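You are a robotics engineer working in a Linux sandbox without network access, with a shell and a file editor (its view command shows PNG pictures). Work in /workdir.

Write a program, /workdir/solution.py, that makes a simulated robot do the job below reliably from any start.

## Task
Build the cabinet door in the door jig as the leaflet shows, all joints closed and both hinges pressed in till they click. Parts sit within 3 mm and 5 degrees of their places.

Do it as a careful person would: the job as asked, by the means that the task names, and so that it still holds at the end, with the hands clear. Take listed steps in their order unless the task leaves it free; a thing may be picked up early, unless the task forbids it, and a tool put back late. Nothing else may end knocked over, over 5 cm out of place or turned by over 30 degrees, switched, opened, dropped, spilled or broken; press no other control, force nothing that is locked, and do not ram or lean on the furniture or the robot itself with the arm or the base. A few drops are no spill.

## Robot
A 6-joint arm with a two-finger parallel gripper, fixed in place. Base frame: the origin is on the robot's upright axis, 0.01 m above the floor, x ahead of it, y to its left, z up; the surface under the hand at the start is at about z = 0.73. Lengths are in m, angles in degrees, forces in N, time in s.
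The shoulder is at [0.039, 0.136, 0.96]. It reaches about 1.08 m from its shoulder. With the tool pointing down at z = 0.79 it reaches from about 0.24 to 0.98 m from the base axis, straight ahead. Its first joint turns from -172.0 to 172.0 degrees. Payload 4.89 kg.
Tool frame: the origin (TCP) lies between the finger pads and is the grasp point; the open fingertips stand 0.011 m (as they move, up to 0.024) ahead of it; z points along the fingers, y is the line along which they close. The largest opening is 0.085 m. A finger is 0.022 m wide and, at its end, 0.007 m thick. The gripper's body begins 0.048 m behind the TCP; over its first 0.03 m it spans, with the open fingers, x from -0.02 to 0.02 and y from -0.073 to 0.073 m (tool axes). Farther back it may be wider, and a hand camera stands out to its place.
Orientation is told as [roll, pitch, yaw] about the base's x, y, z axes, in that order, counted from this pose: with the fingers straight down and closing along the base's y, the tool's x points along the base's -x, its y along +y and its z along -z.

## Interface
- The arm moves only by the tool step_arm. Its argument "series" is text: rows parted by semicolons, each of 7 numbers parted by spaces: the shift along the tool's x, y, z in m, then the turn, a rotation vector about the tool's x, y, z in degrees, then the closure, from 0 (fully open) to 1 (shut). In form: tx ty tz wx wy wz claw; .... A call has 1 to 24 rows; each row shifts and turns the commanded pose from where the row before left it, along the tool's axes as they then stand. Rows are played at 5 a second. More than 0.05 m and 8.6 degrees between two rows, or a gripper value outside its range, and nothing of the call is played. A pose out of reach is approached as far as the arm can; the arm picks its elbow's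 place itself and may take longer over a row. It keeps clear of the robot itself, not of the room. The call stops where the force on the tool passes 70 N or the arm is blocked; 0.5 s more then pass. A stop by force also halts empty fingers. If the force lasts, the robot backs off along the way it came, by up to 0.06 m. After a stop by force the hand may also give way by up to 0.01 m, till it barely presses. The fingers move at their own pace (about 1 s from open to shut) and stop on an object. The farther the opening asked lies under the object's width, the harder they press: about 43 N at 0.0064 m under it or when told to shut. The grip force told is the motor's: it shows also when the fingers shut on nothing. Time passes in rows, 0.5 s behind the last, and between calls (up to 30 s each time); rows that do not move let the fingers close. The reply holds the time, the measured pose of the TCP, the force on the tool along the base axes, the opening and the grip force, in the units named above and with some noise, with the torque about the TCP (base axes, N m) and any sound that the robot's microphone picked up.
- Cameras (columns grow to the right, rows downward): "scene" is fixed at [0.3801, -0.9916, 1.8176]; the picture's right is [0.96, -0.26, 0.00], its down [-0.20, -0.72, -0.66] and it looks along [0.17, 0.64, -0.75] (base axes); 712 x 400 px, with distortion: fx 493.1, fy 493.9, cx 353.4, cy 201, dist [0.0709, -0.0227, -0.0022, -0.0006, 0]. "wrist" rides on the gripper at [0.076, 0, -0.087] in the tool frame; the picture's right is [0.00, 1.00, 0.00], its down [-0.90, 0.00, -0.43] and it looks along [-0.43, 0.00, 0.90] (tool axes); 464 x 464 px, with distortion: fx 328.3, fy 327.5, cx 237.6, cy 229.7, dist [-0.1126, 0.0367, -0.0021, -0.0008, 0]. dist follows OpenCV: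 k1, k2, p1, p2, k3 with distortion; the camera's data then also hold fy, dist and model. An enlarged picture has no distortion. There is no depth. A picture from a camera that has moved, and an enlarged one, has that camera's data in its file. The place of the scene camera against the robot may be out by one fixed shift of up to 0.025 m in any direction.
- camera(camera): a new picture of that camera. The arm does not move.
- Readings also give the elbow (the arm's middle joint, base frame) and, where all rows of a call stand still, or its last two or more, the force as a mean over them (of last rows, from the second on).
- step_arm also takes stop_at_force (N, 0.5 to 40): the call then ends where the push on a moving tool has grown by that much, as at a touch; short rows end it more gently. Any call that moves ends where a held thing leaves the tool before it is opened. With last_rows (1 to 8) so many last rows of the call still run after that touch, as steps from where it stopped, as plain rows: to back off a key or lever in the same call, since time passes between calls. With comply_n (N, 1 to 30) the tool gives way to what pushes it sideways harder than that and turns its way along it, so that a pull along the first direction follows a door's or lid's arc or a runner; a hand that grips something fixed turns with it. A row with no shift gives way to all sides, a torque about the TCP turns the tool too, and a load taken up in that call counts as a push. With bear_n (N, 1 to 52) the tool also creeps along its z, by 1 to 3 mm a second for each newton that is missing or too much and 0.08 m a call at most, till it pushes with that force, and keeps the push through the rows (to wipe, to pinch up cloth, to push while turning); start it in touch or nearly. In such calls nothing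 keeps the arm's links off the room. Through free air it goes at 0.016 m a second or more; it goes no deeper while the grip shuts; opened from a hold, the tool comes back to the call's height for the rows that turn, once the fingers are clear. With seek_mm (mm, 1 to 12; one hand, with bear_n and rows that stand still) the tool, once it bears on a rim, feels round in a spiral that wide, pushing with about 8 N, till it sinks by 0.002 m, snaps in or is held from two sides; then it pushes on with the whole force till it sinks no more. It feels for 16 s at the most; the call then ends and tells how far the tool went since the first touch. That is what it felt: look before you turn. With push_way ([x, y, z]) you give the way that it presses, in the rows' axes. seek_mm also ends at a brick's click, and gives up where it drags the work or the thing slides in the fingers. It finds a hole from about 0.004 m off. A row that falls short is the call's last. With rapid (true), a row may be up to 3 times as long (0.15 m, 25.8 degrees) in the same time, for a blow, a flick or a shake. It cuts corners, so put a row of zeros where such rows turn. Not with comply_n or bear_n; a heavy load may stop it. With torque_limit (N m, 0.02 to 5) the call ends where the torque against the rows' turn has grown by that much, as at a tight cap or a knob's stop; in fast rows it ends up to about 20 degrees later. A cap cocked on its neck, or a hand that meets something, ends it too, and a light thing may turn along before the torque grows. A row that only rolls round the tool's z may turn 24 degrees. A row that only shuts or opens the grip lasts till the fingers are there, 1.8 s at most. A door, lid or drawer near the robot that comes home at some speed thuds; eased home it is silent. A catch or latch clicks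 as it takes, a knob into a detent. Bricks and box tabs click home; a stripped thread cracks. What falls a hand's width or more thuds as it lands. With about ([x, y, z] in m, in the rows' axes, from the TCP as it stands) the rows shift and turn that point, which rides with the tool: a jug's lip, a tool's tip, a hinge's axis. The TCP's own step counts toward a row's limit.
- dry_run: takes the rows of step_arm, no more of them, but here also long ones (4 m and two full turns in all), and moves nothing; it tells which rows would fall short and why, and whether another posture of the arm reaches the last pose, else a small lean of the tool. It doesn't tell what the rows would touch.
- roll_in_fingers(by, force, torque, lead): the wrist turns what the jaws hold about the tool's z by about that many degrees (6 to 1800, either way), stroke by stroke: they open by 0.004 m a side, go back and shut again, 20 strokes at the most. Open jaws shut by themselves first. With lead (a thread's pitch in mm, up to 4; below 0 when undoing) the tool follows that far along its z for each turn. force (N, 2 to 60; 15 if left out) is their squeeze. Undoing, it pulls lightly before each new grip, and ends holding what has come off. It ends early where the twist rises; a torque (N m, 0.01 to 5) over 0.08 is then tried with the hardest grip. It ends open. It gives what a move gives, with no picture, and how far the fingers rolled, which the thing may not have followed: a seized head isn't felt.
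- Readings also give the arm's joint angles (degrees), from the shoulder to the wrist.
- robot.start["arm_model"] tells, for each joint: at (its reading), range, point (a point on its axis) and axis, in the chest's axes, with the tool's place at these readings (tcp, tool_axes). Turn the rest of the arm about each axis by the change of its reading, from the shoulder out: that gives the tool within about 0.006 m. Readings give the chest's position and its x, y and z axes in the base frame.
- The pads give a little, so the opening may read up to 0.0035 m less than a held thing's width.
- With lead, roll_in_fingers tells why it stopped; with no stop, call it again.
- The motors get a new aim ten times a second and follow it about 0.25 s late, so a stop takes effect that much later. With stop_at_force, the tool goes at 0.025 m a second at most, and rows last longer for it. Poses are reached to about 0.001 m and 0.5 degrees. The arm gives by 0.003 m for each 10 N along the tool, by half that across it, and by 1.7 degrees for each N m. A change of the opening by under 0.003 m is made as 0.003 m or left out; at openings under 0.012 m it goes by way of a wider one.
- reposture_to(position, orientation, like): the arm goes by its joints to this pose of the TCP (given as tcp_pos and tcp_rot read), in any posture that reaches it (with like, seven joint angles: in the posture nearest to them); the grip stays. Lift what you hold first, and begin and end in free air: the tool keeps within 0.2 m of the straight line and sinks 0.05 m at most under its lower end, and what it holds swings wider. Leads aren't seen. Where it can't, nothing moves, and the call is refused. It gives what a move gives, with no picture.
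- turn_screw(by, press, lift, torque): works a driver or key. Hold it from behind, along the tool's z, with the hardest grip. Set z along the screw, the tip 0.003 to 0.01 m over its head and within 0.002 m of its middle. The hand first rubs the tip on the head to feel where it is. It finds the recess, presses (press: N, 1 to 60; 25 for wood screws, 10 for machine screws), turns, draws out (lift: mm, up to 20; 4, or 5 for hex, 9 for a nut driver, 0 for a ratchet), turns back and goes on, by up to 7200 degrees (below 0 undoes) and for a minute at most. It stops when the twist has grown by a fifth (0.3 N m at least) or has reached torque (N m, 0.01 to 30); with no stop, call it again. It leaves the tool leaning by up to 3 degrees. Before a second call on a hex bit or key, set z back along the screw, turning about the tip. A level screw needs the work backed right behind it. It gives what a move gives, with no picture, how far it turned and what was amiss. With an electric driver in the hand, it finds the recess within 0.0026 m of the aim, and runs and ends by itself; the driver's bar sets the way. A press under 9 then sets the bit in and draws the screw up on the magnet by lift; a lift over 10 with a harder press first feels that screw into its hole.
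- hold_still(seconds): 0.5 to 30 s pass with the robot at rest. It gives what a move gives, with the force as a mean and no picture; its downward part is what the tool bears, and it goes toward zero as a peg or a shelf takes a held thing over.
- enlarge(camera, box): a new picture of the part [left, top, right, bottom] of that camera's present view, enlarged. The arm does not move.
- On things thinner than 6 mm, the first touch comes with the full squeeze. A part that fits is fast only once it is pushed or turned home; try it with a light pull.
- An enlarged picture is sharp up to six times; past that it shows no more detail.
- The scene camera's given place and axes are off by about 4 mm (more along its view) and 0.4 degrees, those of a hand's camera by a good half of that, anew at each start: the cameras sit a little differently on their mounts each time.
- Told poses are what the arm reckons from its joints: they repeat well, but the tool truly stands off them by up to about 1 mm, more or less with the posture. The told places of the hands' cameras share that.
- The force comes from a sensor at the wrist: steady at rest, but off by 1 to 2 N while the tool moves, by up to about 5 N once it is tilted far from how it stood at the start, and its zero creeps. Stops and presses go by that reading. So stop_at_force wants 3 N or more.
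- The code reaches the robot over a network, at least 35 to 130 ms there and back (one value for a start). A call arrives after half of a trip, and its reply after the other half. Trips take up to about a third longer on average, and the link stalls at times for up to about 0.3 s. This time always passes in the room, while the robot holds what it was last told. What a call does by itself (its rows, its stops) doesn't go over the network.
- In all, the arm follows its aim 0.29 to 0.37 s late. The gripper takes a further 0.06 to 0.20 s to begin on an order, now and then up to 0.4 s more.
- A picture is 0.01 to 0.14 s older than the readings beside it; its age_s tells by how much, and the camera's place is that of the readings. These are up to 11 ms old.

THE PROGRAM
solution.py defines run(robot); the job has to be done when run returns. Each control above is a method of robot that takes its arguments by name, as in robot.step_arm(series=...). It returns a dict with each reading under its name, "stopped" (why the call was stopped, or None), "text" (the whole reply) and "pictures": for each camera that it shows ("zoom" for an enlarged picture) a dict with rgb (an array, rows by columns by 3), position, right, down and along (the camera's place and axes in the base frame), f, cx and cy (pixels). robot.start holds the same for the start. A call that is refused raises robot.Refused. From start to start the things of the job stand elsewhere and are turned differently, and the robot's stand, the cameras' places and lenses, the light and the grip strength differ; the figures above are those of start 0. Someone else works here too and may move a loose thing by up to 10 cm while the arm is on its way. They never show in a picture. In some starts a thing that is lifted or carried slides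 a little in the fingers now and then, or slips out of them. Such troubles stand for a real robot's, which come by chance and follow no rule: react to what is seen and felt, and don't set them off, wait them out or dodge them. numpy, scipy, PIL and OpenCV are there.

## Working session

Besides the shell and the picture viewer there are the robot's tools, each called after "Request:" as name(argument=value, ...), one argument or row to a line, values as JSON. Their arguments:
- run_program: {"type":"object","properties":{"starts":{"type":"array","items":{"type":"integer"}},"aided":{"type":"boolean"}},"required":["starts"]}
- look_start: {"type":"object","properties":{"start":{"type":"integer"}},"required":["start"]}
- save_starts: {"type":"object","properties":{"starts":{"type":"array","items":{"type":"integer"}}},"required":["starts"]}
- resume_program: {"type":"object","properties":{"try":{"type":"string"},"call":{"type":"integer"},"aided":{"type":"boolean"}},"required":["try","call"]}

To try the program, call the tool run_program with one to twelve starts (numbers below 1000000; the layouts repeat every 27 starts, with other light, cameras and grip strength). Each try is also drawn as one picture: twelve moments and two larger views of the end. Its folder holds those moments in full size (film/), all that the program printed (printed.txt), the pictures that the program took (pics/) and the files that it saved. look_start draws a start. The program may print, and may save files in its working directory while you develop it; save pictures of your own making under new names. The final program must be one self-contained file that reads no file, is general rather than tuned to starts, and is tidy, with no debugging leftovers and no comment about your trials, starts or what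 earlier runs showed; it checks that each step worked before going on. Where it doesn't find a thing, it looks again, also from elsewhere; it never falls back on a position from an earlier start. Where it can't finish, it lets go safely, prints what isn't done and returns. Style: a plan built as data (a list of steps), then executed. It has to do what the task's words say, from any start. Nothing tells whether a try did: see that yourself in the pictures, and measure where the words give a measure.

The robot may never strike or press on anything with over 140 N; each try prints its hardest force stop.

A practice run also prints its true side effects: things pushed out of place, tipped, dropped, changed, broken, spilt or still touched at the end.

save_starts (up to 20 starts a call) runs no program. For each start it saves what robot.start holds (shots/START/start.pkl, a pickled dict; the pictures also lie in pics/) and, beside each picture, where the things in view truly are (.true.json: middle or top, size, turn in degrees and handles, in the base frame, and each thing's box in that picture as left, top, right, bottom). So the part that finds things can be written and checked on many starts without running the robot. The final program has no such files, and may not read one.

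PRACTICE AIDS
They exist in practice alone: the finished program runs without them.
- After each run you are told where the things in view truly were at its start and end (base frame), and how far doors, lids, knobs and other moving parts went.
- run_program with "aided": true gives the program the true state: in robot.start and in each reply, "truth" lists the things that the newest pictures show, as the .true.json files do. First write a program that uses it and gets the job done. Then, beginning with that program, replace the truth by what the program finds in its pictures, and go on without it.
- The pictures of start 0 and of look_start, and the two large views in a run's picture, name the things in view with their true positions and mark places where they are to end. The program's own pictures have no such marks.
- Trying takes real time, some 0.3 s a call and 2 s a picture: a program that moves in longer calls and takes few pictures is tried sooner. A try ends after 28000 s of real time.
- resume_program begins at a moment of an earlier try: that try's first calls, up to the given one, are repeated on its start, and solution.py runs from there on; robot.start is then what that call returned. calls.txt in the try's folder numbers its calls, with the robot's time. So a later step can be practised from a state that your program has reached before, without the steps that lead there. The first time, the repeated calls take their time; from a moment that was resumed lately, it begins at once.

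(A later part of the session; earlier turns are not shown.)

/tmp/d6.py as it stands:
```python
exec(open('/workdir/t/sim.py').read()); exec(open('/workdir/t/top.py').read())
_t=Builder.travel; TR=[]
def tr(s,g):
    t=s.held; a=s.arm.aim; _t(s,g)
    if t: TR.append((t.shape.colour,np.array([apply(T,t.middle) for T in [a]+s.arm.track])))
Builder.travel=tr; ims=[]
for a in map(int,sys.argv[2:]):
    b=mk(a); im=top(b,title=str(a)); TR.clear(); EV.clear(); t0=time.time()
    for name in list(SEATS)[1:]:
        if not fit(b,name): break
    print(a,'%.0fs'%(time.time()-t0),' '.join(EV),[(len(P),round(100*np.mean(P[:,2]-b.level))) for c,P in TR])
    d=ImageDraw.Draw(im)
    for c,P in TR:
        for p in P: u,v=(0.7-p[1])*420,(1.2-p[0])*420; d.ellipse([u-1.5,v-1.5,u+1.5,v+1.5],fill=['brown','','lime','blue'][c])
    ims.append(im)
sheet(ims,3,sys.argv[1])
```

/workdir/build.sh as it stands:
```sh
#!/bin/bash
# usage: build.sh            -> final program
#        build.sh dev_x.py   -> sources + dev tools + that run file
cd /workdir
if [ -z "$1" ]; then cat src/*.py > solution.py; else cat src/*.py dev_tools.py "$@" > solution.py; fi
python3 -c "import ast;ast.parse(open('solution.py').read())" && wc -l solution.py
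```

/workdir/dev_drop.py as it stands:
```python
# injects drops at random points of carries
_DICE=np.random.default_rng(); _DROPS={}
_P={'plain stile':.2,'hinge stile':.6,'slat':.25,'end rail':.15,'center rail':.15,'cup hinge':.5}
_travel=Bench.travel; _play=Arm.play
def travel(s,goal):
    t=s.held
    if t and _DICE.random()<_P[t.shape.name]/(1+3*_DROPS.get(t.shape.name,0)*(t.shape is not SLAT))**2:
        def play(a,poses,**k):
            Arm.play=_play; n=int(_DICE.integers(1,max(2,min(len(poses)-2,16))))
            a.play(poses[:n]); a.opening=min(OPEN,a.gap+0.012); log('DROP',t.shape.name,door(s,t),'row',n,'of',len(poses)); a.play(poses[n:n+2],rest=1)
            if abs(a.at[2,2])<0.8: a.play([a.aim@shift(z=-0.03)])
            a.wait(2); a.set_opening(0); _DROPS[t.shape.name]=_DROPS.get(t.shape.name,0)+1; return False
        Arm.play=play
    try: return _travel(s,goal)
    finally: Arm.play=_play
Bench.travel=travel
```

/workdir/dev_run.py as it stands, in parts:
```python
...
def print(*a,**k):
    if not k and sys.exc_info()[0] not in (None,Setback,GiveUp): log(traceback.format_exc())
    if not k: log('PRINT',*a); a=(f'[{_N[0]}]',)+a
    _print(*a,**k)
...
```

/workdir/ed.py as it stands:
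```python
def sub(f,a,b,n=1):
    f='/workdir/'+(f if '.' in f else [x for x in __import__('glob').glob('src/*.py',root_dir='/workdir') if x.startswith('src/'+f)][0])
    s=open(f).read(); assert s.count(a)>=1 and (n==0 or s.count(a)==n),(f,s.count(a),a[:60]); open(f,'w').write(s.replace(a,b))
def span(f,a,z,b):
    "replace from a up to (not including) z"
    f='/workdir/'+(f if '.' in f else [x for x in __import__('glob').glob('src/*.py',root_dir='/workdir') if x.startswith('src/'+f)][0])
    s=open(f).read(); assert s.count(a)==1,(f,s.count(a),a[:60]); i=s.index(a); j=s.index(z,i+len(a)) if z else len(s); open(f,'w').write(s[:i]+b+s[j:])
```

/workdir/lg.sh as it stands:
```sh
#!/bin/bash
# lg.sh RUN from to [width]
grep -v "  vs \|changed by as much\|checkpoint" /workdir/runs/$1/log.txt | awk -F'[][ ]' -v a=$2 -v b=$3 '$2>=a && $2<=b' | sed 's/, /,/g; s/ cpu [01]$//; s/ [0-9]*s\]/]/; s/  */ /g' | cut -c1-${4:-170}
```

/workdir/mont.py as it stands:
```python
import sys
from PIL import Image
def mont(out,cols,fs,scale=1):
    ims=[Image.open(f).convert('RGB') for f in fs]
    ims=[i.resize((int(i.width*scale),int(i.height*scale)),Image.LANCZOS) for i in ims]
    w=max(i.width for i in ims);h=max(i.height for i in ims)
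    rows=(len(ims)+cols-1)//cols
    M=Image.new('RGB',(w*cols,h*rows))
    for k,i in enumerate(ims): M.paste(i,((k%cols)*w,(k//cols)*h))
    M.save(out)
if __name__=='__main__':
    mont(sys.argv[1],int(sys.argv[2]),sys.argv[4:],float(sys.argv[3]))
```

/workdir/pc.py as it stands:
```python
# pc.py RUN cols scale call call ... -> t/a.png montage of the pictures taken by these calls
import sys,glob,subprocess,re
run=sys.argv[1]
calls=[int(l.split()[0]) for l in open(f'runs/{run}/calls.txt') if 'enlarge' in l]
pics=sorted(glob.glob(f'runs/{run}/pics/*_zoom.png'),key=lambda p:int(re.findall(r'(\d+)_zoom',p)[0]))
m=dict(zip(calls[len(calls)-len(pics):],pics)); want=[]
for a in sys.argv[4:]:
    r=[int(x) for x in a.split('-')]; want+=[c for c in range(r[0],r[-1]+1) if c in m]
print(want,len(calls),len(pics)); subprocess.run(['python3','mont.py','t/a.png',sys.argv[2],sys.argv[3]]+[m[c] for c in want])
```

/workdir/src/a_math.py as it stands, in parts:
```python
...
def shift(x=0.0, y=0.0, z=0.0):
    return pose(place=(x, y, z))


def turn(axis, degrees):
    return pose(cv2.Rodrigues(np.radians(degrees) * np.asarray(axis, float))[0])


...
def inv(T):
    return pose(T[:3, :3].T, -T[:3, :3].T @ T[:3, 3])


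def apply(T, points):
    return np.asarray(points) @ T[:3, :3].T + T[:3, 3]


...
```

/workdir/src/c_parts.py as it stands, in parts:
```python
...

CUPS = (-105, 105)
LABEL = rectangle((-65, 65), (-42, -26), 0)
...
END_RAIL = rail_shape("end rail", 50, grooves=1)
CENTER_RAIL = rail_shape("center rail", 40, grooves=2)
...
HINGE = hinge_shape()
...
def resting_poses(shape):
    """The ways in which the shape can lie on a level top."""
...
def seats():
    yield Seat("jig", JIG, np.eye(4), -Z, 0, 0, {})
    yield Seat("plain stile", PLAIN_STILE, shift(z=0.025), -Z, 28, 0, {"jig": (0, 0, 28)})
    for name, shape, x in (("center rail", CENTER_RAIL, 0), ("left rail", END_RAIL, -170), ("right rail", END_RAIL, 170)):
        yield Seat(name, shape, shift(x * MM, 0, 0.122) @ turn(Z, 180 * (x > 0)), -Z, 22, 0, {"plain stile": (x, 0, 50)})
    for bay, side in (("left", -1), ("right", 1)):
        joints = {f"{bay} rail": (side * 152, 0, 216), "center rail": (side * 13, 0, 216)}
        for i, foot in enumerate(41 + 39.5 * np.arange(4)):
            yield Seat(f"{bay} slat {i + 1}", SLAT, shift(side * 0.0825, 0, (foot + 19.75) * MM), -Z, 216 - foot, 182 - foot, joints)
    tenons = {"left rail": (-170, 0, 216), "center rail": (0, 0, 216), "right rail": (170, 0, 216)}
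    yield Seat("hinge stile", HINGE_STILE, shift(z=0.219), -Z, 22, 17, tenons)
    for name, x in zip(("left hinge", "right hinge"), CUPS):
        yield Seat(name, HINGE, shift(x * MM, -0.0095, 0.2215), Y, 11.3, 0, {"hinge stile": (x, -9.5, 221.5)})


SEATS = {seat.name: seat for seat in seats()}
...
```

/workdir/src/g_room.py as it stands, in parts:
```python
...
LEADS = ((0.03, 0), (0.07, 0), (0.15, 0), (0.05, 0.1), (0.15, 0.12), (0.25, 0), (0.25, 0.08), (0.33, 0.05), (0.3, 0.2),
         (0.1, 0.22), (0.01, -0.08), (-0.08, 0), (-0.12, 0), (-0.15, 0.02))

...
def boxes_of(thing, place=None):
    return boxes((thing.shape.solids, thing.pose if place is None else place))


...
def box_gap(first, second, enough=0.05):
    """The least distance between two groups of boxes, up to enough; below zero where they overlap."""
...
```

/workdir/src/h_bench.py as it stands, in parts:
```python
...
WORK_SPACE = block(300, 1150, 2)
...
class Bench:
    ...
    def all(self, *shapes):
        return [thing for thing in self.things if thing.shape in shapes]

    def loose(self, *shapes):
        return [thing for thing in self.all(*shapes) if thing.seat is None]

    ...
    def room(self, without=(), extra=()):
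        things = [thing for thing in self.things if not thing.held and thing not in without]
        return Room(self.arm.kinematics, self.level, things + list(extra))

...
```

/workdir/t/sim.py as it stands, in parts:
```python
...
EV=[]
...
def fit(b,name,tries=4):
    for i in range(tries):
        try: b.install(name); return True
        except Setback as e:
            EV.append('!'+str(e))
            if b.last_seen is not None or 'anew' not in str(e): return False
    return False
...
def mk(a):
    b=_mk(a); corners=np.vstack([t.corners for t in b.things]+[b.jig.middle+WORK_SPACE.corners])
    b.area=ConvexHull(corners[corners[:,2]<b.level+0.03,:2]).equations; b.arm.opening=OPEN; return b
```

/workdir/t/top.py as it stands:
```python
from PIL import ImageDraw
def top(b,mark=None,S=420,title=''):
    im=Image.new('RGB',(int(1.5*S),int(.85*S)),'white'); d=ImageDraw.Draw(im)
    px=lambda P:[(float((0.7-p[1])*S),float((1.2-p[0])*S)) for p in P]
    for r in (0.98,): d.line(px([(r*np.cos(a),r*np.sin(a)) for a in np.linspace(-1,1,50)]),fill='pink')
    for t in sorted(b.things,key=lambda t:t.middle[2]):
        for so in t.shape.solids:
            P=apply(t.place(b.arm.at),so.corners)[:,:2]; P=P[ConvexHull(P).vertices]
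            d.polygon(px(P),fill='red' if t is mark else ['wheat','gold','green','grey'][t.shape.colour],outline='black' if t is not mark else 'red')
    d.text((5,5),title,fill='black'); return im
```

View /workdir/t/a.png

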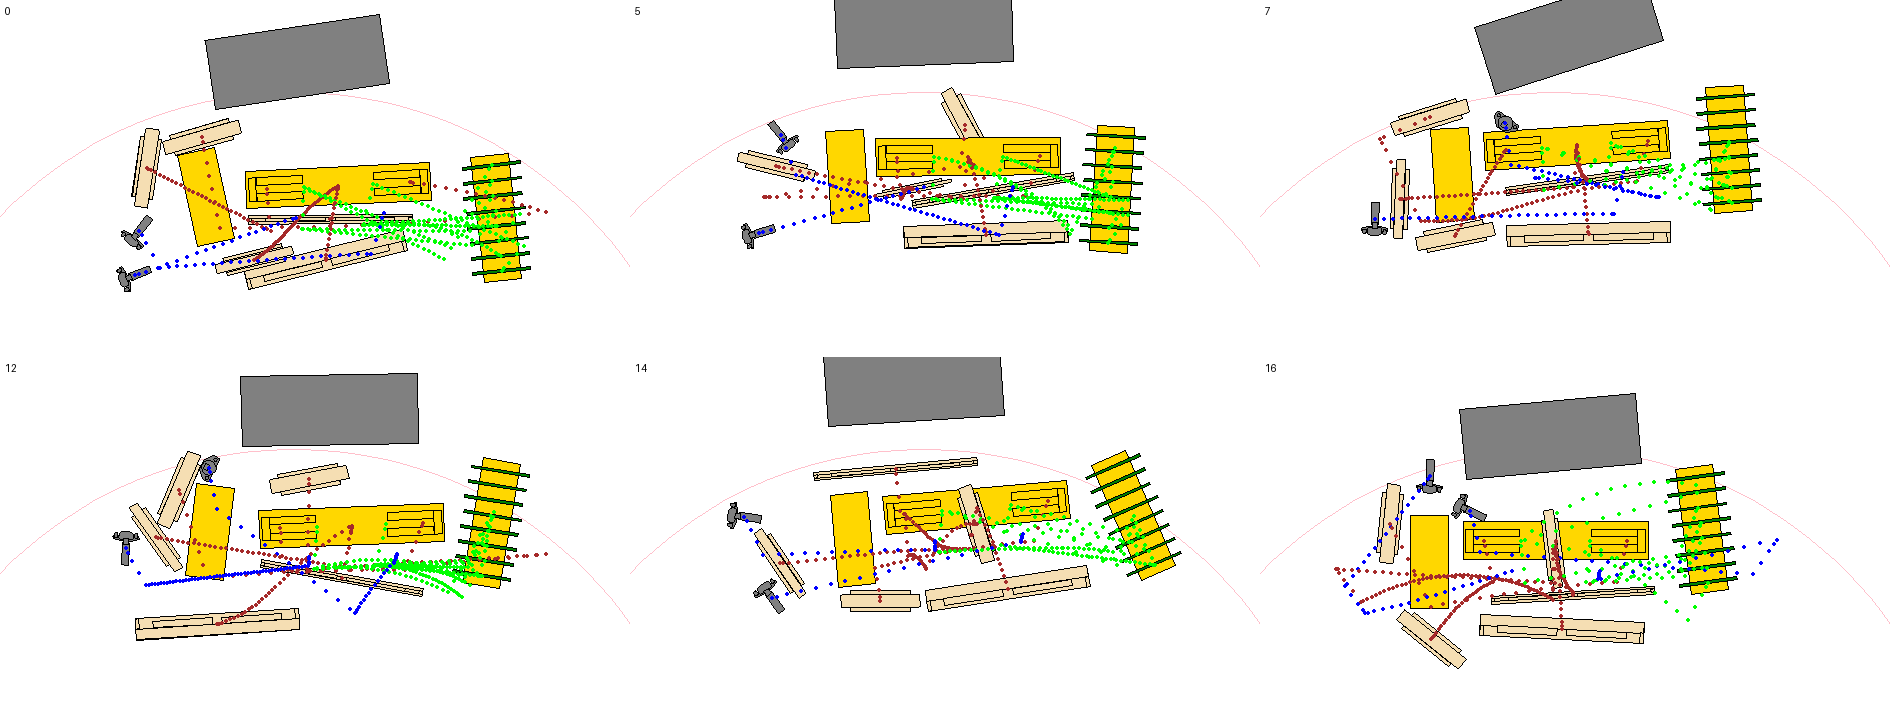

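```bash
cd /workdir && cat > /tmp/e.py <<'E'
from ed import *
sub('c','zip(("left hinge", "right hinge"), CUPS)','zip(("right hinge", "left hinge"), CUPS)')
sub('c','CUPS = (-105, 105)','CUPS = (105, -105)')
sub('g','(-0.15, 0.02))','(-0.15, 0.02), (-0.12, 0.08))')
E
PYTHONPATH=. python3 /tmp/e.py; grep -n "CUPS" src/*.py | wc -l; sed -i "s/for c,P in TR\])/for c,P in TR if c==3])/" /tmp/d6.py
(python3 /tmp/d6.py t/b.png 0 5 7 1 2 3 > /tmp/o1.txt 2>&1 &); python3 /tmp/d6.py t/c.png 12 4 6 8 9 10 | sed 's/ss [0-9] //g; s/, /,/g'; sleep 60; cat /tmp/o1.txt | tail -6| sed 's/ss [0-9] //g; s/, /,/g'; grep -h "press \|check the door\|PRINT" runs/040_start6*/log.txt | cut -c1-150 | head -30
```

```text
3
12 87s ch 0 aside er 6 aside ps 0 cr 0 er 0 er 3 hs 0 ch 0 ch 0 [(19,11),(67,10),(21,11)]
4 68s er 0 aside er 0 aside ps 0 cr 0 er 0 er 0 hs 0 ch 0 ch 1 [(26,10),(59,11)]
6 40s er 0 aside ps 0 cr 0 er 0 er 2 hs 0 ch 0 ch 1 [(25,11),(18,11)]
8 51s ps 0 cr 2 er 2 er 2 hs 0 ch 1 ch 3 [(52,9),(40,10)]
9 57s ch 2 aside ps 0 cr 0 er 0 er 0 hs 0 ch 0 ch 2 [(24,10),(25,13),(65,11)]
10 57s cr 0 aside er 6 aside ps 0 cr 0 er 1 er 0 hs 0 ch 0 ch 3 [(36,11),(43,12)]
0 78s er 7 aside ps 0 cr 5 er 0 er 3 hs 0 ch 0 ch 2 [(24,11),(29,11)]
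5 54s er 0 aside ps 0 cr 1 er 0 er 0 hs 0 ch 0 ch 3 [(24,11),(42,19)]
7 64s ch 0 aside er 9 aside ps 0 cr 0 er 5 er 3 hs 0 ch 1 ch 2 [(31,12),(18,16),(37,10)]
1 93s er 0 aside ps 0 cr 9 aside cr 0 er 0 ch 4 aside er 2 hs 0 ch 0 ch 4 [(17,6),(52,9),(31,20)]
2 62s ps 0 er 2 aside cr 2 er 0 er 0 hs 0 ch 1 ch 2 [(25,10),(29,19)]
3 54s er 0 aside ps 0 cr 0 er 0 er 0 hs 0 ch 0 ch 4 [(26,10),(23,20)]
[65 352s] PRINT fit the plain stile: the cup hinge is not seen under the fingers
[694 1436s]   press True [-105.1, -8.7, 222.4] [0.53, -0.15, 0.1] [-2.1, 1.8, 2.7] cpu 3
[763 1548s]   press False [104.6, -26.6, 221.9] [-3.54, -0.21, 0.01] [-0.1, 0.8, -0.8] cpu 5
[790 1615s]   press True [104.7, -8.5, 222.5] [0.27, -0.12, -0.09] [0.5, 0.6, 1.3] cpu 2
[798 1625s] checkpoint 798 check the door
[798 1625s] STEP check the door t=1199
[802 1631s] PRINT The door is built.
[82 429s] PRINT fit the plain stile: the cup hinge is not where it was
[725 1650s]   press True [-105.5, -8.9, 223.3] [0.44, 0.02, 0.21] [1.5, -0.8, 5.5] cpu 3
[781 1774s]   press True [104.7, -9.2, 222.2] [0.59, -0.07, 0.2] [0.1, -1.3, 4.9] cpu 4
[789 1787s] checkpoint 789 check the door
[789 1787s] STEP check the door t=1320
[793 1792s] PRINT The door is built.
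[718 1527s]   press True [-104.9, -8.4, 221.9] [-0.0, -0.12, 0.19] [0.4, 0.3, 1.7] cpu 2
[785 1663s]   press True [104.8, -9.3, 222.5] [0.24, -0.0, -0.14] [-1.7, 1.3, 3.9] cpu 3
[793 1675s] checkpoint 793 check the door
[793 1675s] STEP check the door t=1229
[797 1680s] PRINT The door is built.
[679 1404s]   press True [-105.1, -8.4, 222.2] [0.19, 0.16, 0.02] [-1.2, 1.6, 0.2] cpu 3
[731 1524s]   press True [105.5, -8.5, 223.7] [0.52, 0.1, -0.16] [-1.2, 2.1, 1.9] cpu 3
[739 1535s] checkpoint 739 check the door
[739 1535s] STEP check the door t=1111
[743 1541s] PRINT The door is built.
[63 340s] PRINT fit the plain stile: the end rail is not where it was
[298 827s] PRINT fit the left slat 2: the slat slipped out of the fingers
[671 1486s]   press True [-104.5, -8.3, 224.0] [0.9, -0.21, 0.17] [0.5, 3.4, 4.0] cpu 3
[720 1602s]   press True [105.3, -8.8, 222.2] [-0.06, 0.12, 0.09] [-0.5, 0.2, -1.0] cpu 4
[728 1615s] checkpoint 728 check the door
[728 1615s] STEP check the door t=1138
[732 1620s] PRINT The door is built.
```

```bash
cd /workdir && cat > /tmp/e.py <<'E'
from ed import *
sub('c','zip(("right hinge", "left hinge"), CUPS)','zip(("left hinge", "right hinge"), CUPS)')
sub('c','CUPS = (105, -105)','CUPS = (-105, 105)')
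E
PYTHONPATH=. python3 /tmp/e.py
(python3 /tmp/d6.py t/b.png 0 5 7 1 2 3 > /tmp/o1.txt 2>&1 &); python3 /tmp/d6.py t/c.png 12 4 6 8 9 10 | sed 's/ .* hs//g; s/, /,/g'; sleep 70; cat /tmp/o1.txt | tail -6| sed 's/ .* hs//g; s/, /,/g'; ./lg.sh 040_start61 725 790 170
```

```text
12 0 ch 0 ch 0 [(19,11),(64,10),(22,11)]
4 0 ch 1 ch 0 [(28,9),(56,12)]
6 0 ch 0 ch 1 [(24,12),(22,11)]
8 0 ch 3 ch 2 [(50,9),(39,19)]
9 0 ch 1 ch 2 [(24,10),(18,12),(70,10)]
10 0 ch 2 ch 2 [(37,12),(47,23)]
0 0 ch 0 ch 2 [(25,11),(33,19)]
5 0 ch 1 ch 2 [(24,11),(47,24)]
7 0 ch 1 ch 1 [(31,12),(17,16),(37,12)]
1 0 ch 1 ch 2 [(17,6),(55,9),(33,26)]
2 0 ch 1 ch 2 [(19,10),(28,26)]
3 0 ch 1 ch 2 [(25,10),(28,26)]
[733] door [0.2,-0.3,-0.1] [0.09,-0.06,0.03] side [ 0.1 -0. 0.3] [[-1.3,0.4,-0.1],[-0.0,-0.7,0.1],[0.0,-0.0,0.0],[0.1,-0.4,-0.0],[2.2,-1.0,0.1]]
[733] held cup hinge [-0.0,-0.1,-0.3] [-0.32,0.02,-0.2] 0.88/0.79 err [0.1,0.2,1.2] 
[741] door [-0.0,-0.4,-0.2] [-0.0,-0.06,0.05] side [0.2 0.1 0.1] [[-0.7,-0.3,-0.0],[-0.0,-0.7,0.2],[0.0,-0.4,-0.0],[-0.1,-0.6,-0.1],[2.8,-1.4,0.1]]
[741] held cup hinge [-0.0,0.1,0.4] [0.13,0.21,0.01] 0.86/0.81 err [0.3,-0.1,2.1] 
[749] door [-0.1,-0.4,-0.1] [0.03,-0.05,0.06] side [0.3 0.1 0.1] [[-1.0,-0.2,-0.1],[0.0,-0.7,0.2],[0.0,-0.4,-0.0],[0.1,-0.6,-0.0],[3.0,-1.4,0.3]]
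[749] held cup hinge [0.0,-0.3,-1.8] [-2.04,-0.06,0.06] 0.89/0.85 err [0.1,-0.1,1.4] 
[757] door [-0.1,-0.2,-0.6] [-0.06,-0.04,-0.05] side [ 0.1 0.1 -0.1] [[-0.1,-0.6,0.2],[-0.0,-0.5,0.0],[-0.0,-0.4,-0.0],[-0.1,-0.6,-0.2],[-0.5,-0.3,-0.0]]
[757] held cup hinge [-0.0,0.1,0.1] [0.2,-0.09,0.09] 0.89/0.77 err [-0.1,0.4,1.7] 
[761] line_up goal [-0.3,-0.6,1.0] [-3.42,-0.16,-0.03] at [-0.3,-17.4,0.7] [-3.54,-0.21,0.01] cpu 5
[762] feed False [824.5,-161.1,996.5] [-177.24,-5.93,-29.36] F [0.1 0.6 0.4] T [-0.07 0.08 0.01]
[763] press False [104.6,-26.6,221.9] [-3.54,-0.21,0.01] [-0.1,0.8,-0.8] cpu 5
[768] door [0.1,-0.0,-0.5] [-0.02,-0.06,0.02] side [ 0.2 0. -0. ] [[-0.3,-0.5,0.1],[-0.0,-0.6,0.4],[0.0,-0.4,-0.0],[-0.2,-0.8,-0.2],[0.0,-0.6,0.0]]
[768] held cup hinge [0.0,0.1,-0.0] [-0.11,0.07,-0.07] 0.90/0.83 err [0.8,-0.4,2.0] 
[777] door [0.0,0.1,-0.4] [-0.03,-0.05,-0.01] side [0.1 0.1 0. ] [[-0.4,-0.6,0.1],[0.0,-0.3,0.0],[-0.0,-0.4,-0.0],[0.1,-0.8,-0.1],[-0.4,-0.4,-0.0]]
[777] held cup hinge [0.0,-0.1,0.1] [0.01,-0.08,0.14] 0.89/0.84 err [0.8,-0.4,1.7] 
[777] line_up goal [-0.4,-0.6,1.1] [-3.35,-0.14,-0.09] at [-0.5,-16.9,1.3] [-3.23,-0.12,0.22] cpu 2
[778] feed False [831.0,-161.1,996.6] [-177.21,-6.11,-28.88] F [-1.7 0.1 0.2] T [-0.02 0.24 0.05]
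[784] ! heard: snap [-20.4,-1.7,3.1] 0.0181
[790] press True [104.7,-8.5,222.5] [0.27,-0.12,-0.09] [0.5,0.6,1.3] cpu 2
```

```bash
cd /workdir && cat > /tmp/e.py <<'E'
from ed import *
sub('c','zip(("left hinge", "right hinge"), CUPS)','zip(("right hinge", "left hinge"), CUPS)')
sub('c','CUPS = (-105, 105)','CUPS = (105, -105)')
E
PYTHONPATH=. python3 /tmp/e.py
cat > t/s4.py <<'E'
# random layouts, plan level
exec(open('/workdir/t/sim.py').read())
POOL=[(t.shape,apply(inv(b.jig.pose),t.middle)) for b in map(mk,range(17)) for t in b.loose(END_RAIL,CENTER_RAIL,HINGE)]
def case(seed):
    D=np.random.default_rng(seed); a=int(D.integers(17)); b=mk(a); parts=b.loose(END_RAIL,CENTER_RAIL,HINGE)
    for t in parts: t.pose=shift(5,5,5)
    for t in parts:
        P=[p for s,p in POOL if (s is HINGE)==(t.shape is HINGE)]; RR=resting_poses(t.shape)[int(D.random()<.12)]
        while True:
            p=apply(b.jig.pose,P[D.integers(len(P))])[:2]+D.normal(0,.03,2); T=turn(Z,D.uniform(0,360))@RR; T=shift(*(p-apply(T,t.shape.middle)[:2]),b.level)@T
            if np.hypot(*p)<1.01 and box_gap(boxes_of(t,T),b.room([t]).things)>0: break
        t.pose=T
    b.area=ConvexHull((c:=np.vstack([t.corners for t in b.things]+[b.jig.middle+WORK_SPACE.corners]))[c[:,2]<b.level+0.03,:2]).equations
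    return b,a
if len(sys.argv)>2:
  for seed in range(int(sys.argv[1]),int(sys.argv[2])):
    b,a=case(seed); EV.clear(); t0=time.time()
    try: ok=all(fit(b,name,3) for name in list(SEATS)[1:])
    except Exception: ok=False; EV.append(traceback.format_exc()[-100:])
    print(seed,'OK' if ok else 'FAIL',a,'%.0fs'%(time.time()-t0),' '.join(e for e in EV if e[:2]!='ss')[:250],flush=True)
E
(nice timeout 5000 python3 t/s4.py 0 40 > /tmp/mc1.txt 2>&1 &); sleep 100; cat /tmp/mc1.txt; mkdir -p bak/041; cp src/* bak/041; ./build.sh dev_run.py dev_drop.py
```

```text
0 OK 14 41s ch 3 aside ps 0 cr 0 er 0 er 0 hs 0 ch 0 ch 0
2497 solution.py
```

Request:
run_program(
  starts=[56,57,58,59,60,62,63,64],
  aided=true,
)

```text
start 56: the program ran to its end; ended at 1658 s after 953 calls; force stops 0; side effects: none; picture: runs/041_start56/film.png
truly, at the start (base frame, m): plain stile middle [0.671, -0.252, 0.773], turned -94.0 degrees; end rail middle [0.858, 0.201, 0.758], turned 96.0 degrees; end rail middle [0.853, -0.096, 0.765], turned 167.0 degrees; center rail middle [0.91, -0.219, 0.758], turned -33.0 degrees; door slat middle [0.57, -0.558, 0.778], turned -105.0 degrees; door slat middle [0.604, -0.569, 0.778], turned -105.0 degrees; door slat middle [0.639, -0.579, 0.778], turned -105.0 degrees; door slat middle [0.674, -0.587, 0.778], turned -105.0 degrees; door slat middle [0.708, -0.599, 0.778], turned -105.0 degrees; door slat middle [0.744, -0.604, 0.778], turned -105.0 degrees; door slat middle [0.778, -0.617, 0.778], turned -105.0 degrees; door slat middle [0.812, -0.628, 0.778], turned -105.0 degrees; hinge stile middle [0.567, -0.206, 0.758], turned -97.0 degrees; cup hinge middle [0.719, 0.245, 0.758], turned -66.0 degrees; cup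 hinge middle [0.939, 0.139, 0.758], turned 2.0 degrees; rail block middle [0.747, 0.051, 0.764], turned -95.0 degrees
truly, at the end (base frame, m): plain stile middle [0.772, -0.252, 0.785], turned -95.0 degrees; end rail middle [0.786, -0.083, 0.882], turned -95.0 degrees; end rail middle [0.758, -0.422, 0.882], turned 85.0 degrees; center rail middle [0.772, -0.252, 0.882], turned 85.0 degrees; door slat middle [0.766, -0.335, 0.901], turned -95.0 degrees; door slat middle [0.766, -0.334, 0.861], turned -95.0 degrees; door slat middle [0.765, -0.334, 0.822], turned -95.0 degrees; door slat middle [0.779, -0.17, 0.94], turned -95.0 degrees; door slat middle [0.779, -0.17, 0.901], turned -95.0 degrees; door slat middle [0.779, -0.17, 0.861], turned -95.0 degrees; door slat middle [0.765, -0.335, 0.94], turned 85.0 degrees; door slat middle [0.779, -0.17, 0.822], turned -95.0 degrees; hinge stile middle [0.772, -0.253, 0.979], turned -95.0 degrees; cup hinge middle [0.727, -0.354, 0.982], turned -95.0 degrees; cup hinge middle [0.744, -0.145, 0.982], turned -95.0 degrees
[168] fit the left rail: the end rail slipped out of the fingers
[344] fit the left slat 2: the slat slipped out of the fingers
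[645] fit the right slat 4: the slat is not where it was
[692] fit the right slat 4: the slat slipped out of the fingers
[848] fit the left hinge: the cup hinge slipped out of the fingers
[953] The door is built.

start 57: the program ran to its end; ended at 2017 s after 1155 calls; force stops 0; side effects: none; picture: runs/041_start57/film.png
truly, at the start (base frame, m): plain stile middle [0.599, -0.103, 0.762], turned -87.0 degrees; end rail middle [0.719, -0.079, 0.758], turned 155.0 degrees; end rail middle [0.606, 0.428, 0.746], turned 74.0 degrees; center rail middle [0.837, 0.208, 0.746], turned 163.0 degrees; door slat middle [0.662, -0.424, 0.767], turned -95.0 degrees; door slat middle [0.698, -0.428, 0.767], turned -95.0 degrees; door slat middle [0.734, -0.432, 0.767], turned -95.0 degrees; door slat middle [0.77, -0.433, 0.767], turned -95.0 degrees; door slat middle [0.805, -0.439, 0.767], turned -95.0 degrees; door slat middle [0.841, -0.437, 0.767], turned -95.0 degrees; door slat middle [0.877, -0.444, 0.767], turned -95.0 degrees; door slat middle [0.913, -0.449, 0.767], turned -95.0 degrees; hinge stile middle [0.525, -0.02, 0.746], turned -84.0 degrees; cup hinge middle [0.479, 0.267, 0.747], turned 7.0 degrees; cup hinge middle [0.717, 0.313, 0.747], turned 16.0 degrees; rail block middle [0.66, 0.221, 0.753], turned -85.0 degrees
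truly, at the end (base frame, m): plain stile middle [0.734, -0.074, 0.774], turned 95.0 degrees; end rail middle [0.72, 0.096, 0.871], turned -85.0 degrees; end rail middle [0.749, -0.244, 0.871], turned 95.0 degrees; center rail middle [0.735, -0.074, 0.871], turned -85.0 degrees; door slat middle [0.742, -0.157, 0.929], turned 94.0 degrees; door slat middle [0.742, -0.157, 0.89], turned 95.0 degrees; door slat middle [0.742, -0.157, 0.85], turned 95.0 degrees; door slat middle [0.741, -0.156, 0.811], turned -85.0 degrees; door slat middle [0.728, 0.008, 0.929], turned 94.0 degrees; door slat middle [0.728, 0.008, 0.89], turned -86.0 degrees; door slat middle [0.727, 0.007, 0.85], turned -85.0 degrees; door slat middle [0.727, 0.008, 0.811], turned 95.0 degrees; hinge stile middle [0.734, -0.074, 0.968], turned -85.0 degrees; cup hinge middle [0.69, 0.027, 0.971], turned -85.0 degrees; cup hinge middle [0.707, -0.182, 0.971], turned -85.0 degrees
[94] fit the plain stile: the plain stile slipped out of the fingers
[105] fit the plain stile: the plain stile is not in its seat
[152] fit the plain stile: the plain stile was set down to be gripped anew
[399] fit the left slat 2: the slat slipped out of the fingers
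[417] fit the left slat 2: the slat is not where it was
[525] fit the left slat 3: the slat slipped out of the fingers
[554] fit the left slat 3: the slat slipped out of the fingers
[680] fit the right slat 1: the slat slipped out of the fingers
[836] fit the right slat 4: the slat slipped out of the fingers
[865] fit the right slat 4: the slat slipped out of the fingers
[893] fit the right slat 4: the slat slipped out of the fingers
[1011] fit the right hinge: the cup hinge slipped out of the fingers
[1079] fit the left hinge: the cup hinge is not seen under the fingers
[1155] The door is built.

start 58: the program ran to its end; ended at 1340 s after 772 calls; force stops 0; side effects: none; picture: runs/041_start58/film.png
truly, at the start (base frame, m): plain stile middle [0.705, -0.205, 0.772], turned -84.0 degrees; end rail middle [0.927, -0.008, 0.757], turned 152.0 degrees; end rail middle [0.9, -0.173, 0.764], turned 83.0 degrees; center rail middle [0.741, -0.169, 0.764], turned 9.0 degrees; door slat middle [0.682, -0.513, 0.777], turned -88.0 degrees; door slat middle [0.718, -0.513, 0.777], turned -88.0 degrees; door slat middle [0.754, -0.512, 0.777], turned -88.0 degrees; door slat middle [0.79, -0.509, 0.777], turned -88.0 degrees; door slat middle [0.826, -0.511, 0.777], turned -88.0 degrees; door slat middle [0.862, -0.505, 0.777], turned -88.0 degrees; door slat middle [0.898, -0.507, 0.777], turned -88.0 degrees; door slat middle [0.934, -0.508, 0.777], turned -88.0 degrees; hinge stile middle [0.598, -0.22, 0.757], turned 90.0 degrees; cup hinge middle [0.747, 0.24, 0.757], turned -159.0 degrees; cup hinge middle [0.599, 0.056, 0.757], turned 20.0 degrees
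truly, at the end (base frame, m): plain stile middle [0.806, -0.19, 0.784], turned -93.0 degrees; end rail middle [0.797, -0.359, 0.881], turned 87.0 degrees; end rail middle [0.816, -0.02, 0.881], turned -93.0 degrees; center rail middle [0.806, -0.19, 0.881], turned -93.0 degrees; door slat middle [0.802, -0.272, 0.94], turned -93.0 degrees; door slat middle [0.801, -0.272, 0.9], turned -93.0 degrees; door slat middle [0.801, -0.272, 0.861], turned -93.0 degrees; door slat middle [0.802, -0.272, 0.821], turned -93.0 degrees; door slat middle [0.811, -0.107, 0.94], turned -94.0 degrees; door slat middle [0.811, -0.108, 0.9], turned -94.0 degrees; door slat middle [0.811, -0.107, 0.861], turned -94.0 degrees; door slat middle [0.811, -0.107, 0.821], turned -93.0 degrees; hinge stile middle [0.593, -0.207, 0.76], turned 4.0 degrees; cup hinge middle [0.747, 0.24, 0.757], turned -159.0 degrees; cup hinge middle [0.599, 0.056, 0.757], turned 20.0 degrees
[415] fit the left slat 4: the slat slipped out of the fingers
[661] fit the hinge stile: the hinge stile slipped out of the fingers
[680] fit the hinge stile: the hinge stile is not seen under the fingers
[687] fit the hinge stile: the hinge stile is not where it was
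[771] fit the hinge stile: not found again: hinge stile
[772] Not done: fit the hinge stile; fit the right hinge; fit the left hinge; check the door; take the hand away

start 59: the program ran to its end; ended at 3932 s after 2289 calls; force stops 0; side effects: cd hinge on the floor; picture: runs/041_start59/film.png
truly, at the start (base frame, m): plain stile middle [0.747, -0.165, 0.763], turned 100.0 degrees; end rail middle [0.903, -0.098, 0.756], turned -62.0 degrees; end rail middle [0.752, 0.027, 0.763], turned -169.0 degrees; center rail middle [0.806, 0.351, 0.748], turned -13.0 degrees; door slat middle [0.624, -0.439, 0.768], turned -93.0 degrees; door slat middle [0.66, -0.442, 0.768], turned -93.0 degrees; door slat middle [0.696, -0.445, 0.768], turned -93.0 degrees; door slat middle [0.732, -0.445, 0.768], turned -93.0 degrees; door slat middle [0.768, -0.45, 0.768], turned -93.0 degrees; door slat middle [0.804, -0.448, 0.768], turned -93.0 degrees; door slat middle [0.84, -0.454, 0.768], turned -93.0 degrees; door slat middle [0.876, -0.458, 0.768], turned -93.0 degrees; hinge stile middle [0.642, -0.148, 0.748], turned -88.0 degrees; cup hinge middle [0.879, 0.341, 0.748], turned 127.0 degrees; cup hinge middle [0.646, 0.392, 0.748], turned 16.0 degrees; rail block middle [0.781, 0.182, 0.754], turned -86.0 degrees
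truly, at the end (base frame, m): plain stile middle [0.827, -0.105, 0.775], turned -89.0 degrees; end rail middle [0.828, -0.275, 0.872], turned 91.0 degrees; end rail middle [0.825, 0.065, 0.872], turned -89.0 degrees; center rail middle [0.827, -0.105, 0.872], turned 91.0 degrees; door slat middle [0.828, -0.187, 0.93], turned -89.0 degrees; door slat middle [0.828, -0.187, 0.891], turned 91.0 degrees; door slat middle [0.828, -0.187, 0.851], turned 91.0 degrees; door slat middle [0.827, -0.188, 0.812], turned -90.0 degrees; door slat middle [0.826, -0.022, 0.891], turned 91.0 degrees; door slat middle [0.826, -0.022, 0.93], turned 91.0 degrees; door slat middle [0.826, -0.022, 0.851], turned 91.0 degrees; door slat middle [0.826, -0.023, 0.812], turned 90.0 degrees; hinge stile middle [0.827, -0.105, 0.969], turned -89.0 degrees; cup hinge middle [-0.614, -0.492, 0.015], turned 110.0 degrees; cup hinge middle [0.792, -0.211, 0.972], turned -89.0 degrees
[177] fit the left rail: the end rail is not seen under the fingers
[186] fit the left rail: the end rail is not where it was
[206] fit the left rail: the end rail is not seen under the fingers
[215] fit the left rail: the end rail is not where it was
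[235] fit the left rail: the end rail is not seen under the fingers
[412] fit the left slat 2: the slat slipped out of the fingers
[481] fit the left slat 3: the slat slipped out of the fingers
[583] fit the left slat 4: the slat slipped out of the fingers
[624] fit the left slat 4: the slat is not where it was
[658] fit the left slat 4: the slat slipped out of the fingers
[930] fit the right hinge: the cup hinge slipped out of the fingers
[1187] fit the right hinge: the right hinge would not go in
[1457] fit the right hinge: the right hinge would not go in
[1474] fit the right hinge: the cup hinge slipped out of the fingers
[1532] fit the right hinge: the cup hinge is not seen under the fingers
[1608] fit the left hinge: the cup hinge is not where it was
[1700] fit the left hinge: the cup hinge is not where it was
[1790] fit the left hinge: the cup hinge is not where it was
[1807] fit the left hinge: the cup hinge is not where it was
[1824] fit the left hinge: the cup hinge is not where it was
[1878] fit the left hinge: the cup hinge is not where it was
[1968] fit the left hinge: the cup hinge is not where it was
[2022] fit the left hinge: the cup hinge is not where it was
[2112] fit the left hinge: the cup hinge is not where it was
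[2203] fit the left hinge: the cup hinge is not where it was
[2288] fit the left hinge: not found again: cup hinge
[2289] Not done: fit the left hinge; check the door; take the hand away

start 60: the program ran to its end; ended at 4370 s after 2454 calls; force stops 0; side effects: none; picture: runs/041_start60/film.png
truly, at the start (base frame, m): plain stile middle [0.671, -0.247, 0.765], turned 88.0 degrees; end rail middle [0.901, 0.137, 0.75], turned 18.0 degrees; end rail middle [0.783, -0.26, 0.762], turned -78.0 degrees; center rail middle [0.914, -0.164, 0.75], turned -141.0 degrees; door slat middle [0.576, -0.567, 0.77], turned -101.0 degrees; door slat middle [0.611, -0.576, 0.77], turned -101.0 degrees; door slat middle [0.646, -0.584, 0.77], turned -101.0 degrees; door slat middle [0.682, -0.589, 0.77], turned -101.0 degrees; door slat middle [0.717, -0.599, 0.77], turned -101.0 degrees; door slat middle [0.753, -0.601, 0.77], turned -101.0 degrees; door slat middle [0.787, -0.612, 0.77], turned -101.0 degrees; door slat middle [0.822, -0.621, 0.77], turned -101.0 degrees; hinge stile middle [0.582, -0.209, 0.75], turned -91.0 degrees; cup hinge middle [0.591, 0.181, 0.75], turned 16.0 degrees; cup hinge middle [0.706, 0.257, 0.75], turned -63.0 degrees
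truly, at the end (base frame, m): plain stile middle [0.755, -0.277, 0.777], turned -96.0 degrees; end rail middle [0.772, -0.108, 0.874], turned -96.0 degrees; end rail middle [0.738, -0.447, 0.874], turned 84.0 degrees; center rail middle [0.755, -0.277, 0.874], turned -96.0 degrees; door slat middle [0.747, -0.359, 0.893], turned -96.0 degrees; door slat middle [0.764, -0.196, 0.932], turned -96.0 degrees; door slat middle [0.747, -0.359, 0.853], turned 84.0 degrees; door slat middle [0.747, -0.361, 0.932], turned -96.0 degrees; door slat middle [0.747, -0.36, 0.814], turned 84.0 degrees; door slat middle [0.764, -0.195, 0.893], turned -96.0 degrees; door slat middle [0.764, -0.195, 0.853], turned -96.0 degrees; door slat middle [0.763, -0.195, 0.814], turned -96.0 degrees; hinge stile middle [0.755, -0.278, 0.971], turned -96.0 degrees; cup hinge middle [0.708, -0.379, 0.974], turned -96.0 degrees; cup hinge middle [0.729, -0.17, 0.974], turned -96.0 degrees
it the left slat 3: the left slat 3 would not go in
[754] fit the left slat 4: the slat slipped out of the fingers
[796] fit the left slat 4: the slat is not where it was
[867] fit the right slat 1: the slat slipped out of the fingers
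[881] fit the right slat 1: the slat is not in its seat
[915] fit the right slat 1: the slat is not where it was
[946] fit the right slat 1: the slat is not where it was
[1183] fit the right slat 1: the right slat 1 would not go in
[1392] fit the right slat 1: the right slat 1 would not go in
[1416] fit the right slat 1: the slat slipped out of the fingers
[1656] fit the right slat 2: the slat slipped out of the fingers
[1742] fit the right slat 3: the slat is not seen under the fingers
[1750] fit the right slat 3: the slat is not where it was
[1833] fit the right slat 4: the slat is not where it was
[1897] fit the right slat 4: the slat slipped out of the fingers
[2111] check the door: the top of the door stood 2.3 mm out and was trued up
[2129] check the door: the top of the door stood 2.5 mm out and was trued up
[2147] check the door: the top of the door stood 2.4 mm out and was trued up
[2165] check the door: the top of the door stood 2.6 mm out and was trued up
[2183] check the door: the top of the door stood 2.6 mm out and was trued up
[2201] check the door: the top of the door stood 2.5 mm out and was trued up
[2219] check the door: the top of the door stood 2.2 mm out and was trued up
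[2237] check the door: the top of the door stood 2.4 mm out and was trued up
[2255] check the door: the top of the door stood 2.6 mm out and was trued up
[2273] check the door: the top of the door stood 2.3 mm out and was trued up
[2291] check the door: the top of the door stood 2.1 mm out and was trued up
[2309] check the door: the top of the door stood 2.1 mm out and was trued up
[2327] check the door: the top of the door stood 2.1 mm out and was trued up
[2345] check the door: the top of the door stood 2.2 mm out and was trued up
[2363] check the door: the top of the door stood 2.2 mm out and was trued up
[2381] check the door: the top of the door stood 2.3 mm out and was trued up
[2399] check the door: the top of the door stood 2.2 mm out and was trued up
[2417] check the door: the top of the door stood 2.3 mm out and was trued up
[2435] check the door: the top of the door stood 2.2 mm out and was trued up
[2453] check the door: the top of the door stood 2.1 mm out and was trued up
[2454] Not done: check the door; take the hand away

start 62: the program ran to its end; ended at 1578 s after 937 calls; force stops 0; side effects: none; picture: runs/041_start62/film.png
truly, at the start (base frame, m): plain stile middle [0.751, -0.147, 0.767], turned -96.0 degrees; end rail middle [0.737, 0.329, 0.751], turned 4.0 degrees; end rail middle [0.912, 0.318, 0.751], turned 26.0 degrees; center rail middle [0.684, 0.077, 0.751], turned 89.0 degrees; door slat middle [0.623, -0.469, 0.772], turned -96.0 degrees; door slat middle [0.659, -0.474, 0.772], turned -96.0 degrees; door slat middle [0.694, -0.479, 0.772], turned -96.0 degrees; door slat middle [0.73, -0.481, 0.772], turned -96.0 degrees; door slat middle [0.766, -0.488, 0.772], turned -96.0 degrees; door slat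 middle [0.802, -0.488, 0.772], turned -96.0 degrees; door slat middle [0.837, -0.495, 0.772], turned -96.0 degrees; door slat middle [0.873, -0.501, 0.772], turned -96.0 degrees; hinge stile middle [0.647, -0.161, 0.751], turned -86.0 degrees; cup hinge middle [0.805, 0.356, 0.752], turned 99.0 degrees; cup hinge middle [0.68, 0.151, 0.752], turned 175.0 degrees; rail block middle [0.839, 0.145, 0.758], turned -96.0 degrees
truly, at the end (base frame, m): plain stile middle [0.855, -0.159, 0.779], turned -96.0 degrees; end rail middle [0.836, -0.328, 0.876], turned 84.0 degrees; end rail middle [0.874, 0.01, 0.876], turned -96.0 degrees; center rail middle [0.855, -0.159, 0.876], turned -96.0 degrees; door slat middle [0.846, -0.24, 0.934], turned 83.0 degrees; door slat middle [0.846, -0.24, 0.894], turned 83.0 degrees; door slat middle [0.846, -0.241, 0.855], turned 84.0 degrees; door slat middle [0.846, -0.24, 0.816], turned 84.0 degrees; door slat middle [0.864, -0.077, 0.934], turned -97.0 degrees; door slat middle [0.864, -0.076, 0.894], turned 83.0 degrees; door slat middle [0.864, -0.077, 0.855], turned 84.0 degrees; door slat middle [0.864, -0.076, 0.816], turned 84.0 degrees; hinge stile middle [0.854, -0.159, 0.973], turned -96.0 degrees; cup hinge middle [0.83, -0.051, 0.976], turned -96.0 degrees; cup hinge middle [0.807, -0.259, 0.976], turned -96.0 degrees
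[72] fit the plain stile: the plain stile slipped out of the fingers
[119] fit the plain stile: the plain stile was set down to be gripped anew
[209] fit the left rail: the end rail is not seen under the fingers
[217] fit the left rail: the end rail is not where it was
[495] fit the left slat 4: the slat slipped out of the fingers
[718] fit the hinge stile: the hinge stile slipped out of the fingers
[830] fit the left hinge: the cup hinge slipped out of the fingers
[937] The door is built.

start 63: the program ran to its end; ended at 1690 s after 719 calls; force stops 0; side effects: none; picture: runs/041_start63/film.png
truly, at the start (base frame, m): plain stile middle [0.601, -0.089, 0.771], turned -90.0 degrees; end rail middle [0.511, 0.282, 0.771], turned 18.0 degrees; end rail middle [0.865, 0.132, 0.755], turned 21.0 degrees; center rail middle [0.575, 0.437, 0.755], turned -67.0 degrees; door slat middle [0.503, -0.507, 0.775], turned -90.0 degrees; door slat middle [0.539, -0.508, 0.775], turned -90.0 degrees; door slat middle [0.575, -0.51, 0.775], turned -90.0 degrees; door slat middle [0.611, -0.508, 0.775], turned -90.0 degrees; door slat middle [0.647, -0.511, 0.775], turned -90.0 degrees; door slat middle [0.683, -0.507, 0.775], turned -90.0 degrees; door slat middle [0.719, -0.511, 0.775], turned -90.0 degrees; door slat middle [0.755, -0.513, 0.775], turned -90.0 degrees; hinge stile middle [0.5, -0.078, 0.755], turned -91.0 degrees; cup hinge middle [0.809, 0.049, 0.756], turned 55.0 degrees; cup hinge middle [0.654, 0.373, 0.756], turned -81.0 degrees; slat block middle [0.629, -0.509, 0.757], turned -90.0 degrees
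truly, at the end (base frame, m): plain stile middle [0.71, -0.132, 0.783], turned 89.0 degrees; end rail middle [0.511, 0.282, 0.771], turned 18.0 degrees; end rail middle [0.712, 0.038, 0.88], turned -91.0 degrees; center rail middle [0.71, -0.132, 0.88], turned 89.0 degrees; door slat middle [0.503, -0.507, 0.775], turned -90.0 degrees; door slat middle [0.539, -0.508, 0.775], turned -90.0 degrees; door slat middle [0.575, -0.51, 0.775], turned -90.0 degrees; door slat middle [0.611, -0.508, 0.775], turned -90.0 degrees; door slat middle [0.647, -0.511, 0.775], turned -90.0 degrees; door slat middle [0.683, -0.507, 0.775], turned -90.0 degrees; door slat middle [0.719, -0.511, 0.775], turned -90.0 degrees; hinge stile middle [0.499, -0.078, 0.755], turned -90.0 degrees; cup hinge middle [0.555, -0.355, 0.783], turned -61.0 degrees; cup hinge middle [0.654, 0.373, 0.756], turned -81.0 degrees
[74] fit the plain stile: the cup hinge slipped out of the fingers
[171] fit the plain stile: the plain stile was set down to be gripped anew
[263] fit the left rail: the end rail is not where it was
[320] fit the right rail: the end rail is not where it was
[338] fit the right rail: the end rail is not where it was
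[356] fit the right rail: the end rail is not where it was
[374] fit the right rail: the end rail is not where it was
[392] fit the right rail: the end rail is not where it was
[483] fit the right rail: the end rail is not where it was
[576] fit the right rail: the end rail is not where it was
[633] fit the right rail: the end rail is not where it was
[718] fit the right rail: not found again: end rail
[719] Not done: fit the right rail; fit the left slat 1; fit the left slat 2; fit the left slat 3; fit the left slat 4; fit the right slat 1; fit the right slat 2; fit the right slat 3; fit the right slat 4; fit the hinge stile; fit the right hinge; fit the left hinge; check the door; take the hand away

start 64: the program ran to its end; ended at 1388 s after 760 calls; force stops 0; side effects: none; picture: runs/041_start64/film.png
truly, at the start (base frame, m): plain stile middle [0.69, -0.112, 0.765], turned -94.0 degrees; end rail middle [0.608, 0.299, 0.75], turned -121.0 degrees; end rail middle [0.895, -0.076, 0.757], turned 140.0 degrees; center rail middle [0.805, -0.079, 0.762], turned 121.0 degrees; door slat middle [0.577, -0.438, 0.77], turned -94.0 degrees; door slat middle [0.613, -0.442, 0.77], turned -94.0 degrees; door slat middle [0.648, -0.445, 0.77], turned -94.0 degrees; door slat middle [0.684, -0.446, 0.77], turned -94.0 degrees; door slat middle [0.72, -0.451, 0.77], turned -94.0 degrees; door slat middle [0.756, -0.449, 0.77], turned -94.0 degrees; door slat middle [0.792, -0.455, 0.77], turned -94.0 degrees; door slat middle [0.828, -0.459, 0.77], turned -94.0 degrees; hinge stile middle [0.605, -0.106, 0.75], turned -94.0 degrees; cup hinge middle [0.668, 0.343, 0.75], turned 88.0 degrees; cup hinge middle [0.836, 0.282, 0.75], turned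 129.0 degrees
truly, at the end (base frame, m): plain stile middle [0.794, -0.118, 0.777], turned -94.0 degrees; end rail middle [0.783, -0.287, 0.874], turned 85.0 degrees; end rail middle [0.806, 0.051, 0.874], turned -94.0 degrees; center rail middle [0.795, -0.118, 0.874], turned -94.0 degrees; door slat middle [0.577, -0.439, 0.77], turned -94.0 degrees; door slat middle [0.613, -0.442, 0.77], turned -94.0 degrees; door slat middle [0.767, -0.24, 0.8], turned -95.0 degrees; door slat middle [0.789, -0.2, 0.814], turned 86.0 degrees; door slat middle [0.8, -0.036, 0.933], turned 86.0 degrees; door slat middle [0.8, -0.036, 0.893], turned 86.0 degrees; door slat middle [0.8, -0.036, 0.854], turned 86.0 degrees; door slat middle [0.8, -0.036, 0.814], turned 86.0 degrees; hinge stile middle [0.605, -0.106, 0.75], turned -94.0 degrees; cup hinge middle [0.668, 0.343, 0.75], turned 88.0 degrees; cup hinge middle [0.836, 0.282, 0.75], turned 129.0 degrees
[74] fit the plain stile: the center rail slipped out of the fingers
[144] fit the center rail: the center rail is not where it was
[161] fit the center rail: the cup hinge is not where it was
[527] fit the left slat 4: the slat slipped out of the fingers
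[632] fit the right slat 2: the slat slipped out of the fingers
[660] fit the right slat 2: the slat slipped out of the fingers
[674] fit the right slat 2: the slat is not in its seat
[759] fit the right slat 2: not found again: slat
[760] Not done: fit the right slat 2; fit the right slat 3; fit the right slat 4; fit the hinge stile; fit the right hinge; fit the left hinge; check the door; take the hand away
```

```bash
cd /workdir; grep -c OK /tmp/mc1.txt; grep FAIL /tmp/mc1.txt | cut -c1-160; ./lg.sh 041_start63 250 340 150 | grep -v "door \[\|held \|checkpoint\|feed\|line_up" | head -24; python3 pc.py 041_start63 4 0.7 316 317 319 320
```

```text
39
7 FAIL 16 126s er 1 aside ps 0 er 0 aside cr 0 er 0 er 1 hs 0 !there is no free way for the arm
[256] joined center rail True home 0.80 else 0.36
[256] true center rail [0.8,-0.1,123.4] 89.0 0
[256] inspect center rail None None
[256] STEP fit the left rail t=465
[256] next_move end rail seat=True cost 0.0 grip [-22.0,0.0,17.2] [0.0,135.0,0.0] open 37 rock 0
[263] PRINT fit the left rail: the end rail is not where it was
[274] find_missing [] [('end rail',[0.8,-0.6,-0.9])] cpu 33
[274] find_missing [] [('end rail',[0.8,-0.6,-0.9])]
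[274] next_move end rail seat=True cost 0.0 grip [0.0,-16.0,15.2] [-100.84,100.84,41.77] open 68 rock 0
[281] groove end rail 1.83
[281] refresh end rail [865.4,132.2,754.1] [-88.88,-16.44,16.1] [0.4,0.2,-0.9]
[281] next_move end rail seat=True cost 0.0 grip [0.0,-16.0,15.2] [-100.84,100.84,41.77] open 68 rock 0
[288] take gap 50.0/50.0
[296] groove end rail 0.90
[304] groove end rail 0.90
[306] lower True [-169.9,-0.2,123.1] [0.17,0.06,-0.25] [-1.1,-3.9,-0.4] cpu 2
[313] joined left rail True home 0.86 else 0.43
[313] true end rail [-169.2,-0.1,123.4] -91.0 180
[313] inspect left rail None None
[313] STEP fit the right rail t=582
[313] next_move end rail seat=True cost 0.2 grip [22.0,0.0,37.2] [-0.0,-135.0,-0.0] open 37 rock 0
[320] PRINT fit the right rail: the end rail is not where it was
[331] find_missing [] [('end rail',[0.8,-0.5,-1.0])] cpu 34
[331] find_missing [] [('end rail',[0.8,-0.5,-1.0])]
[316, 319, 320] 342 342
```

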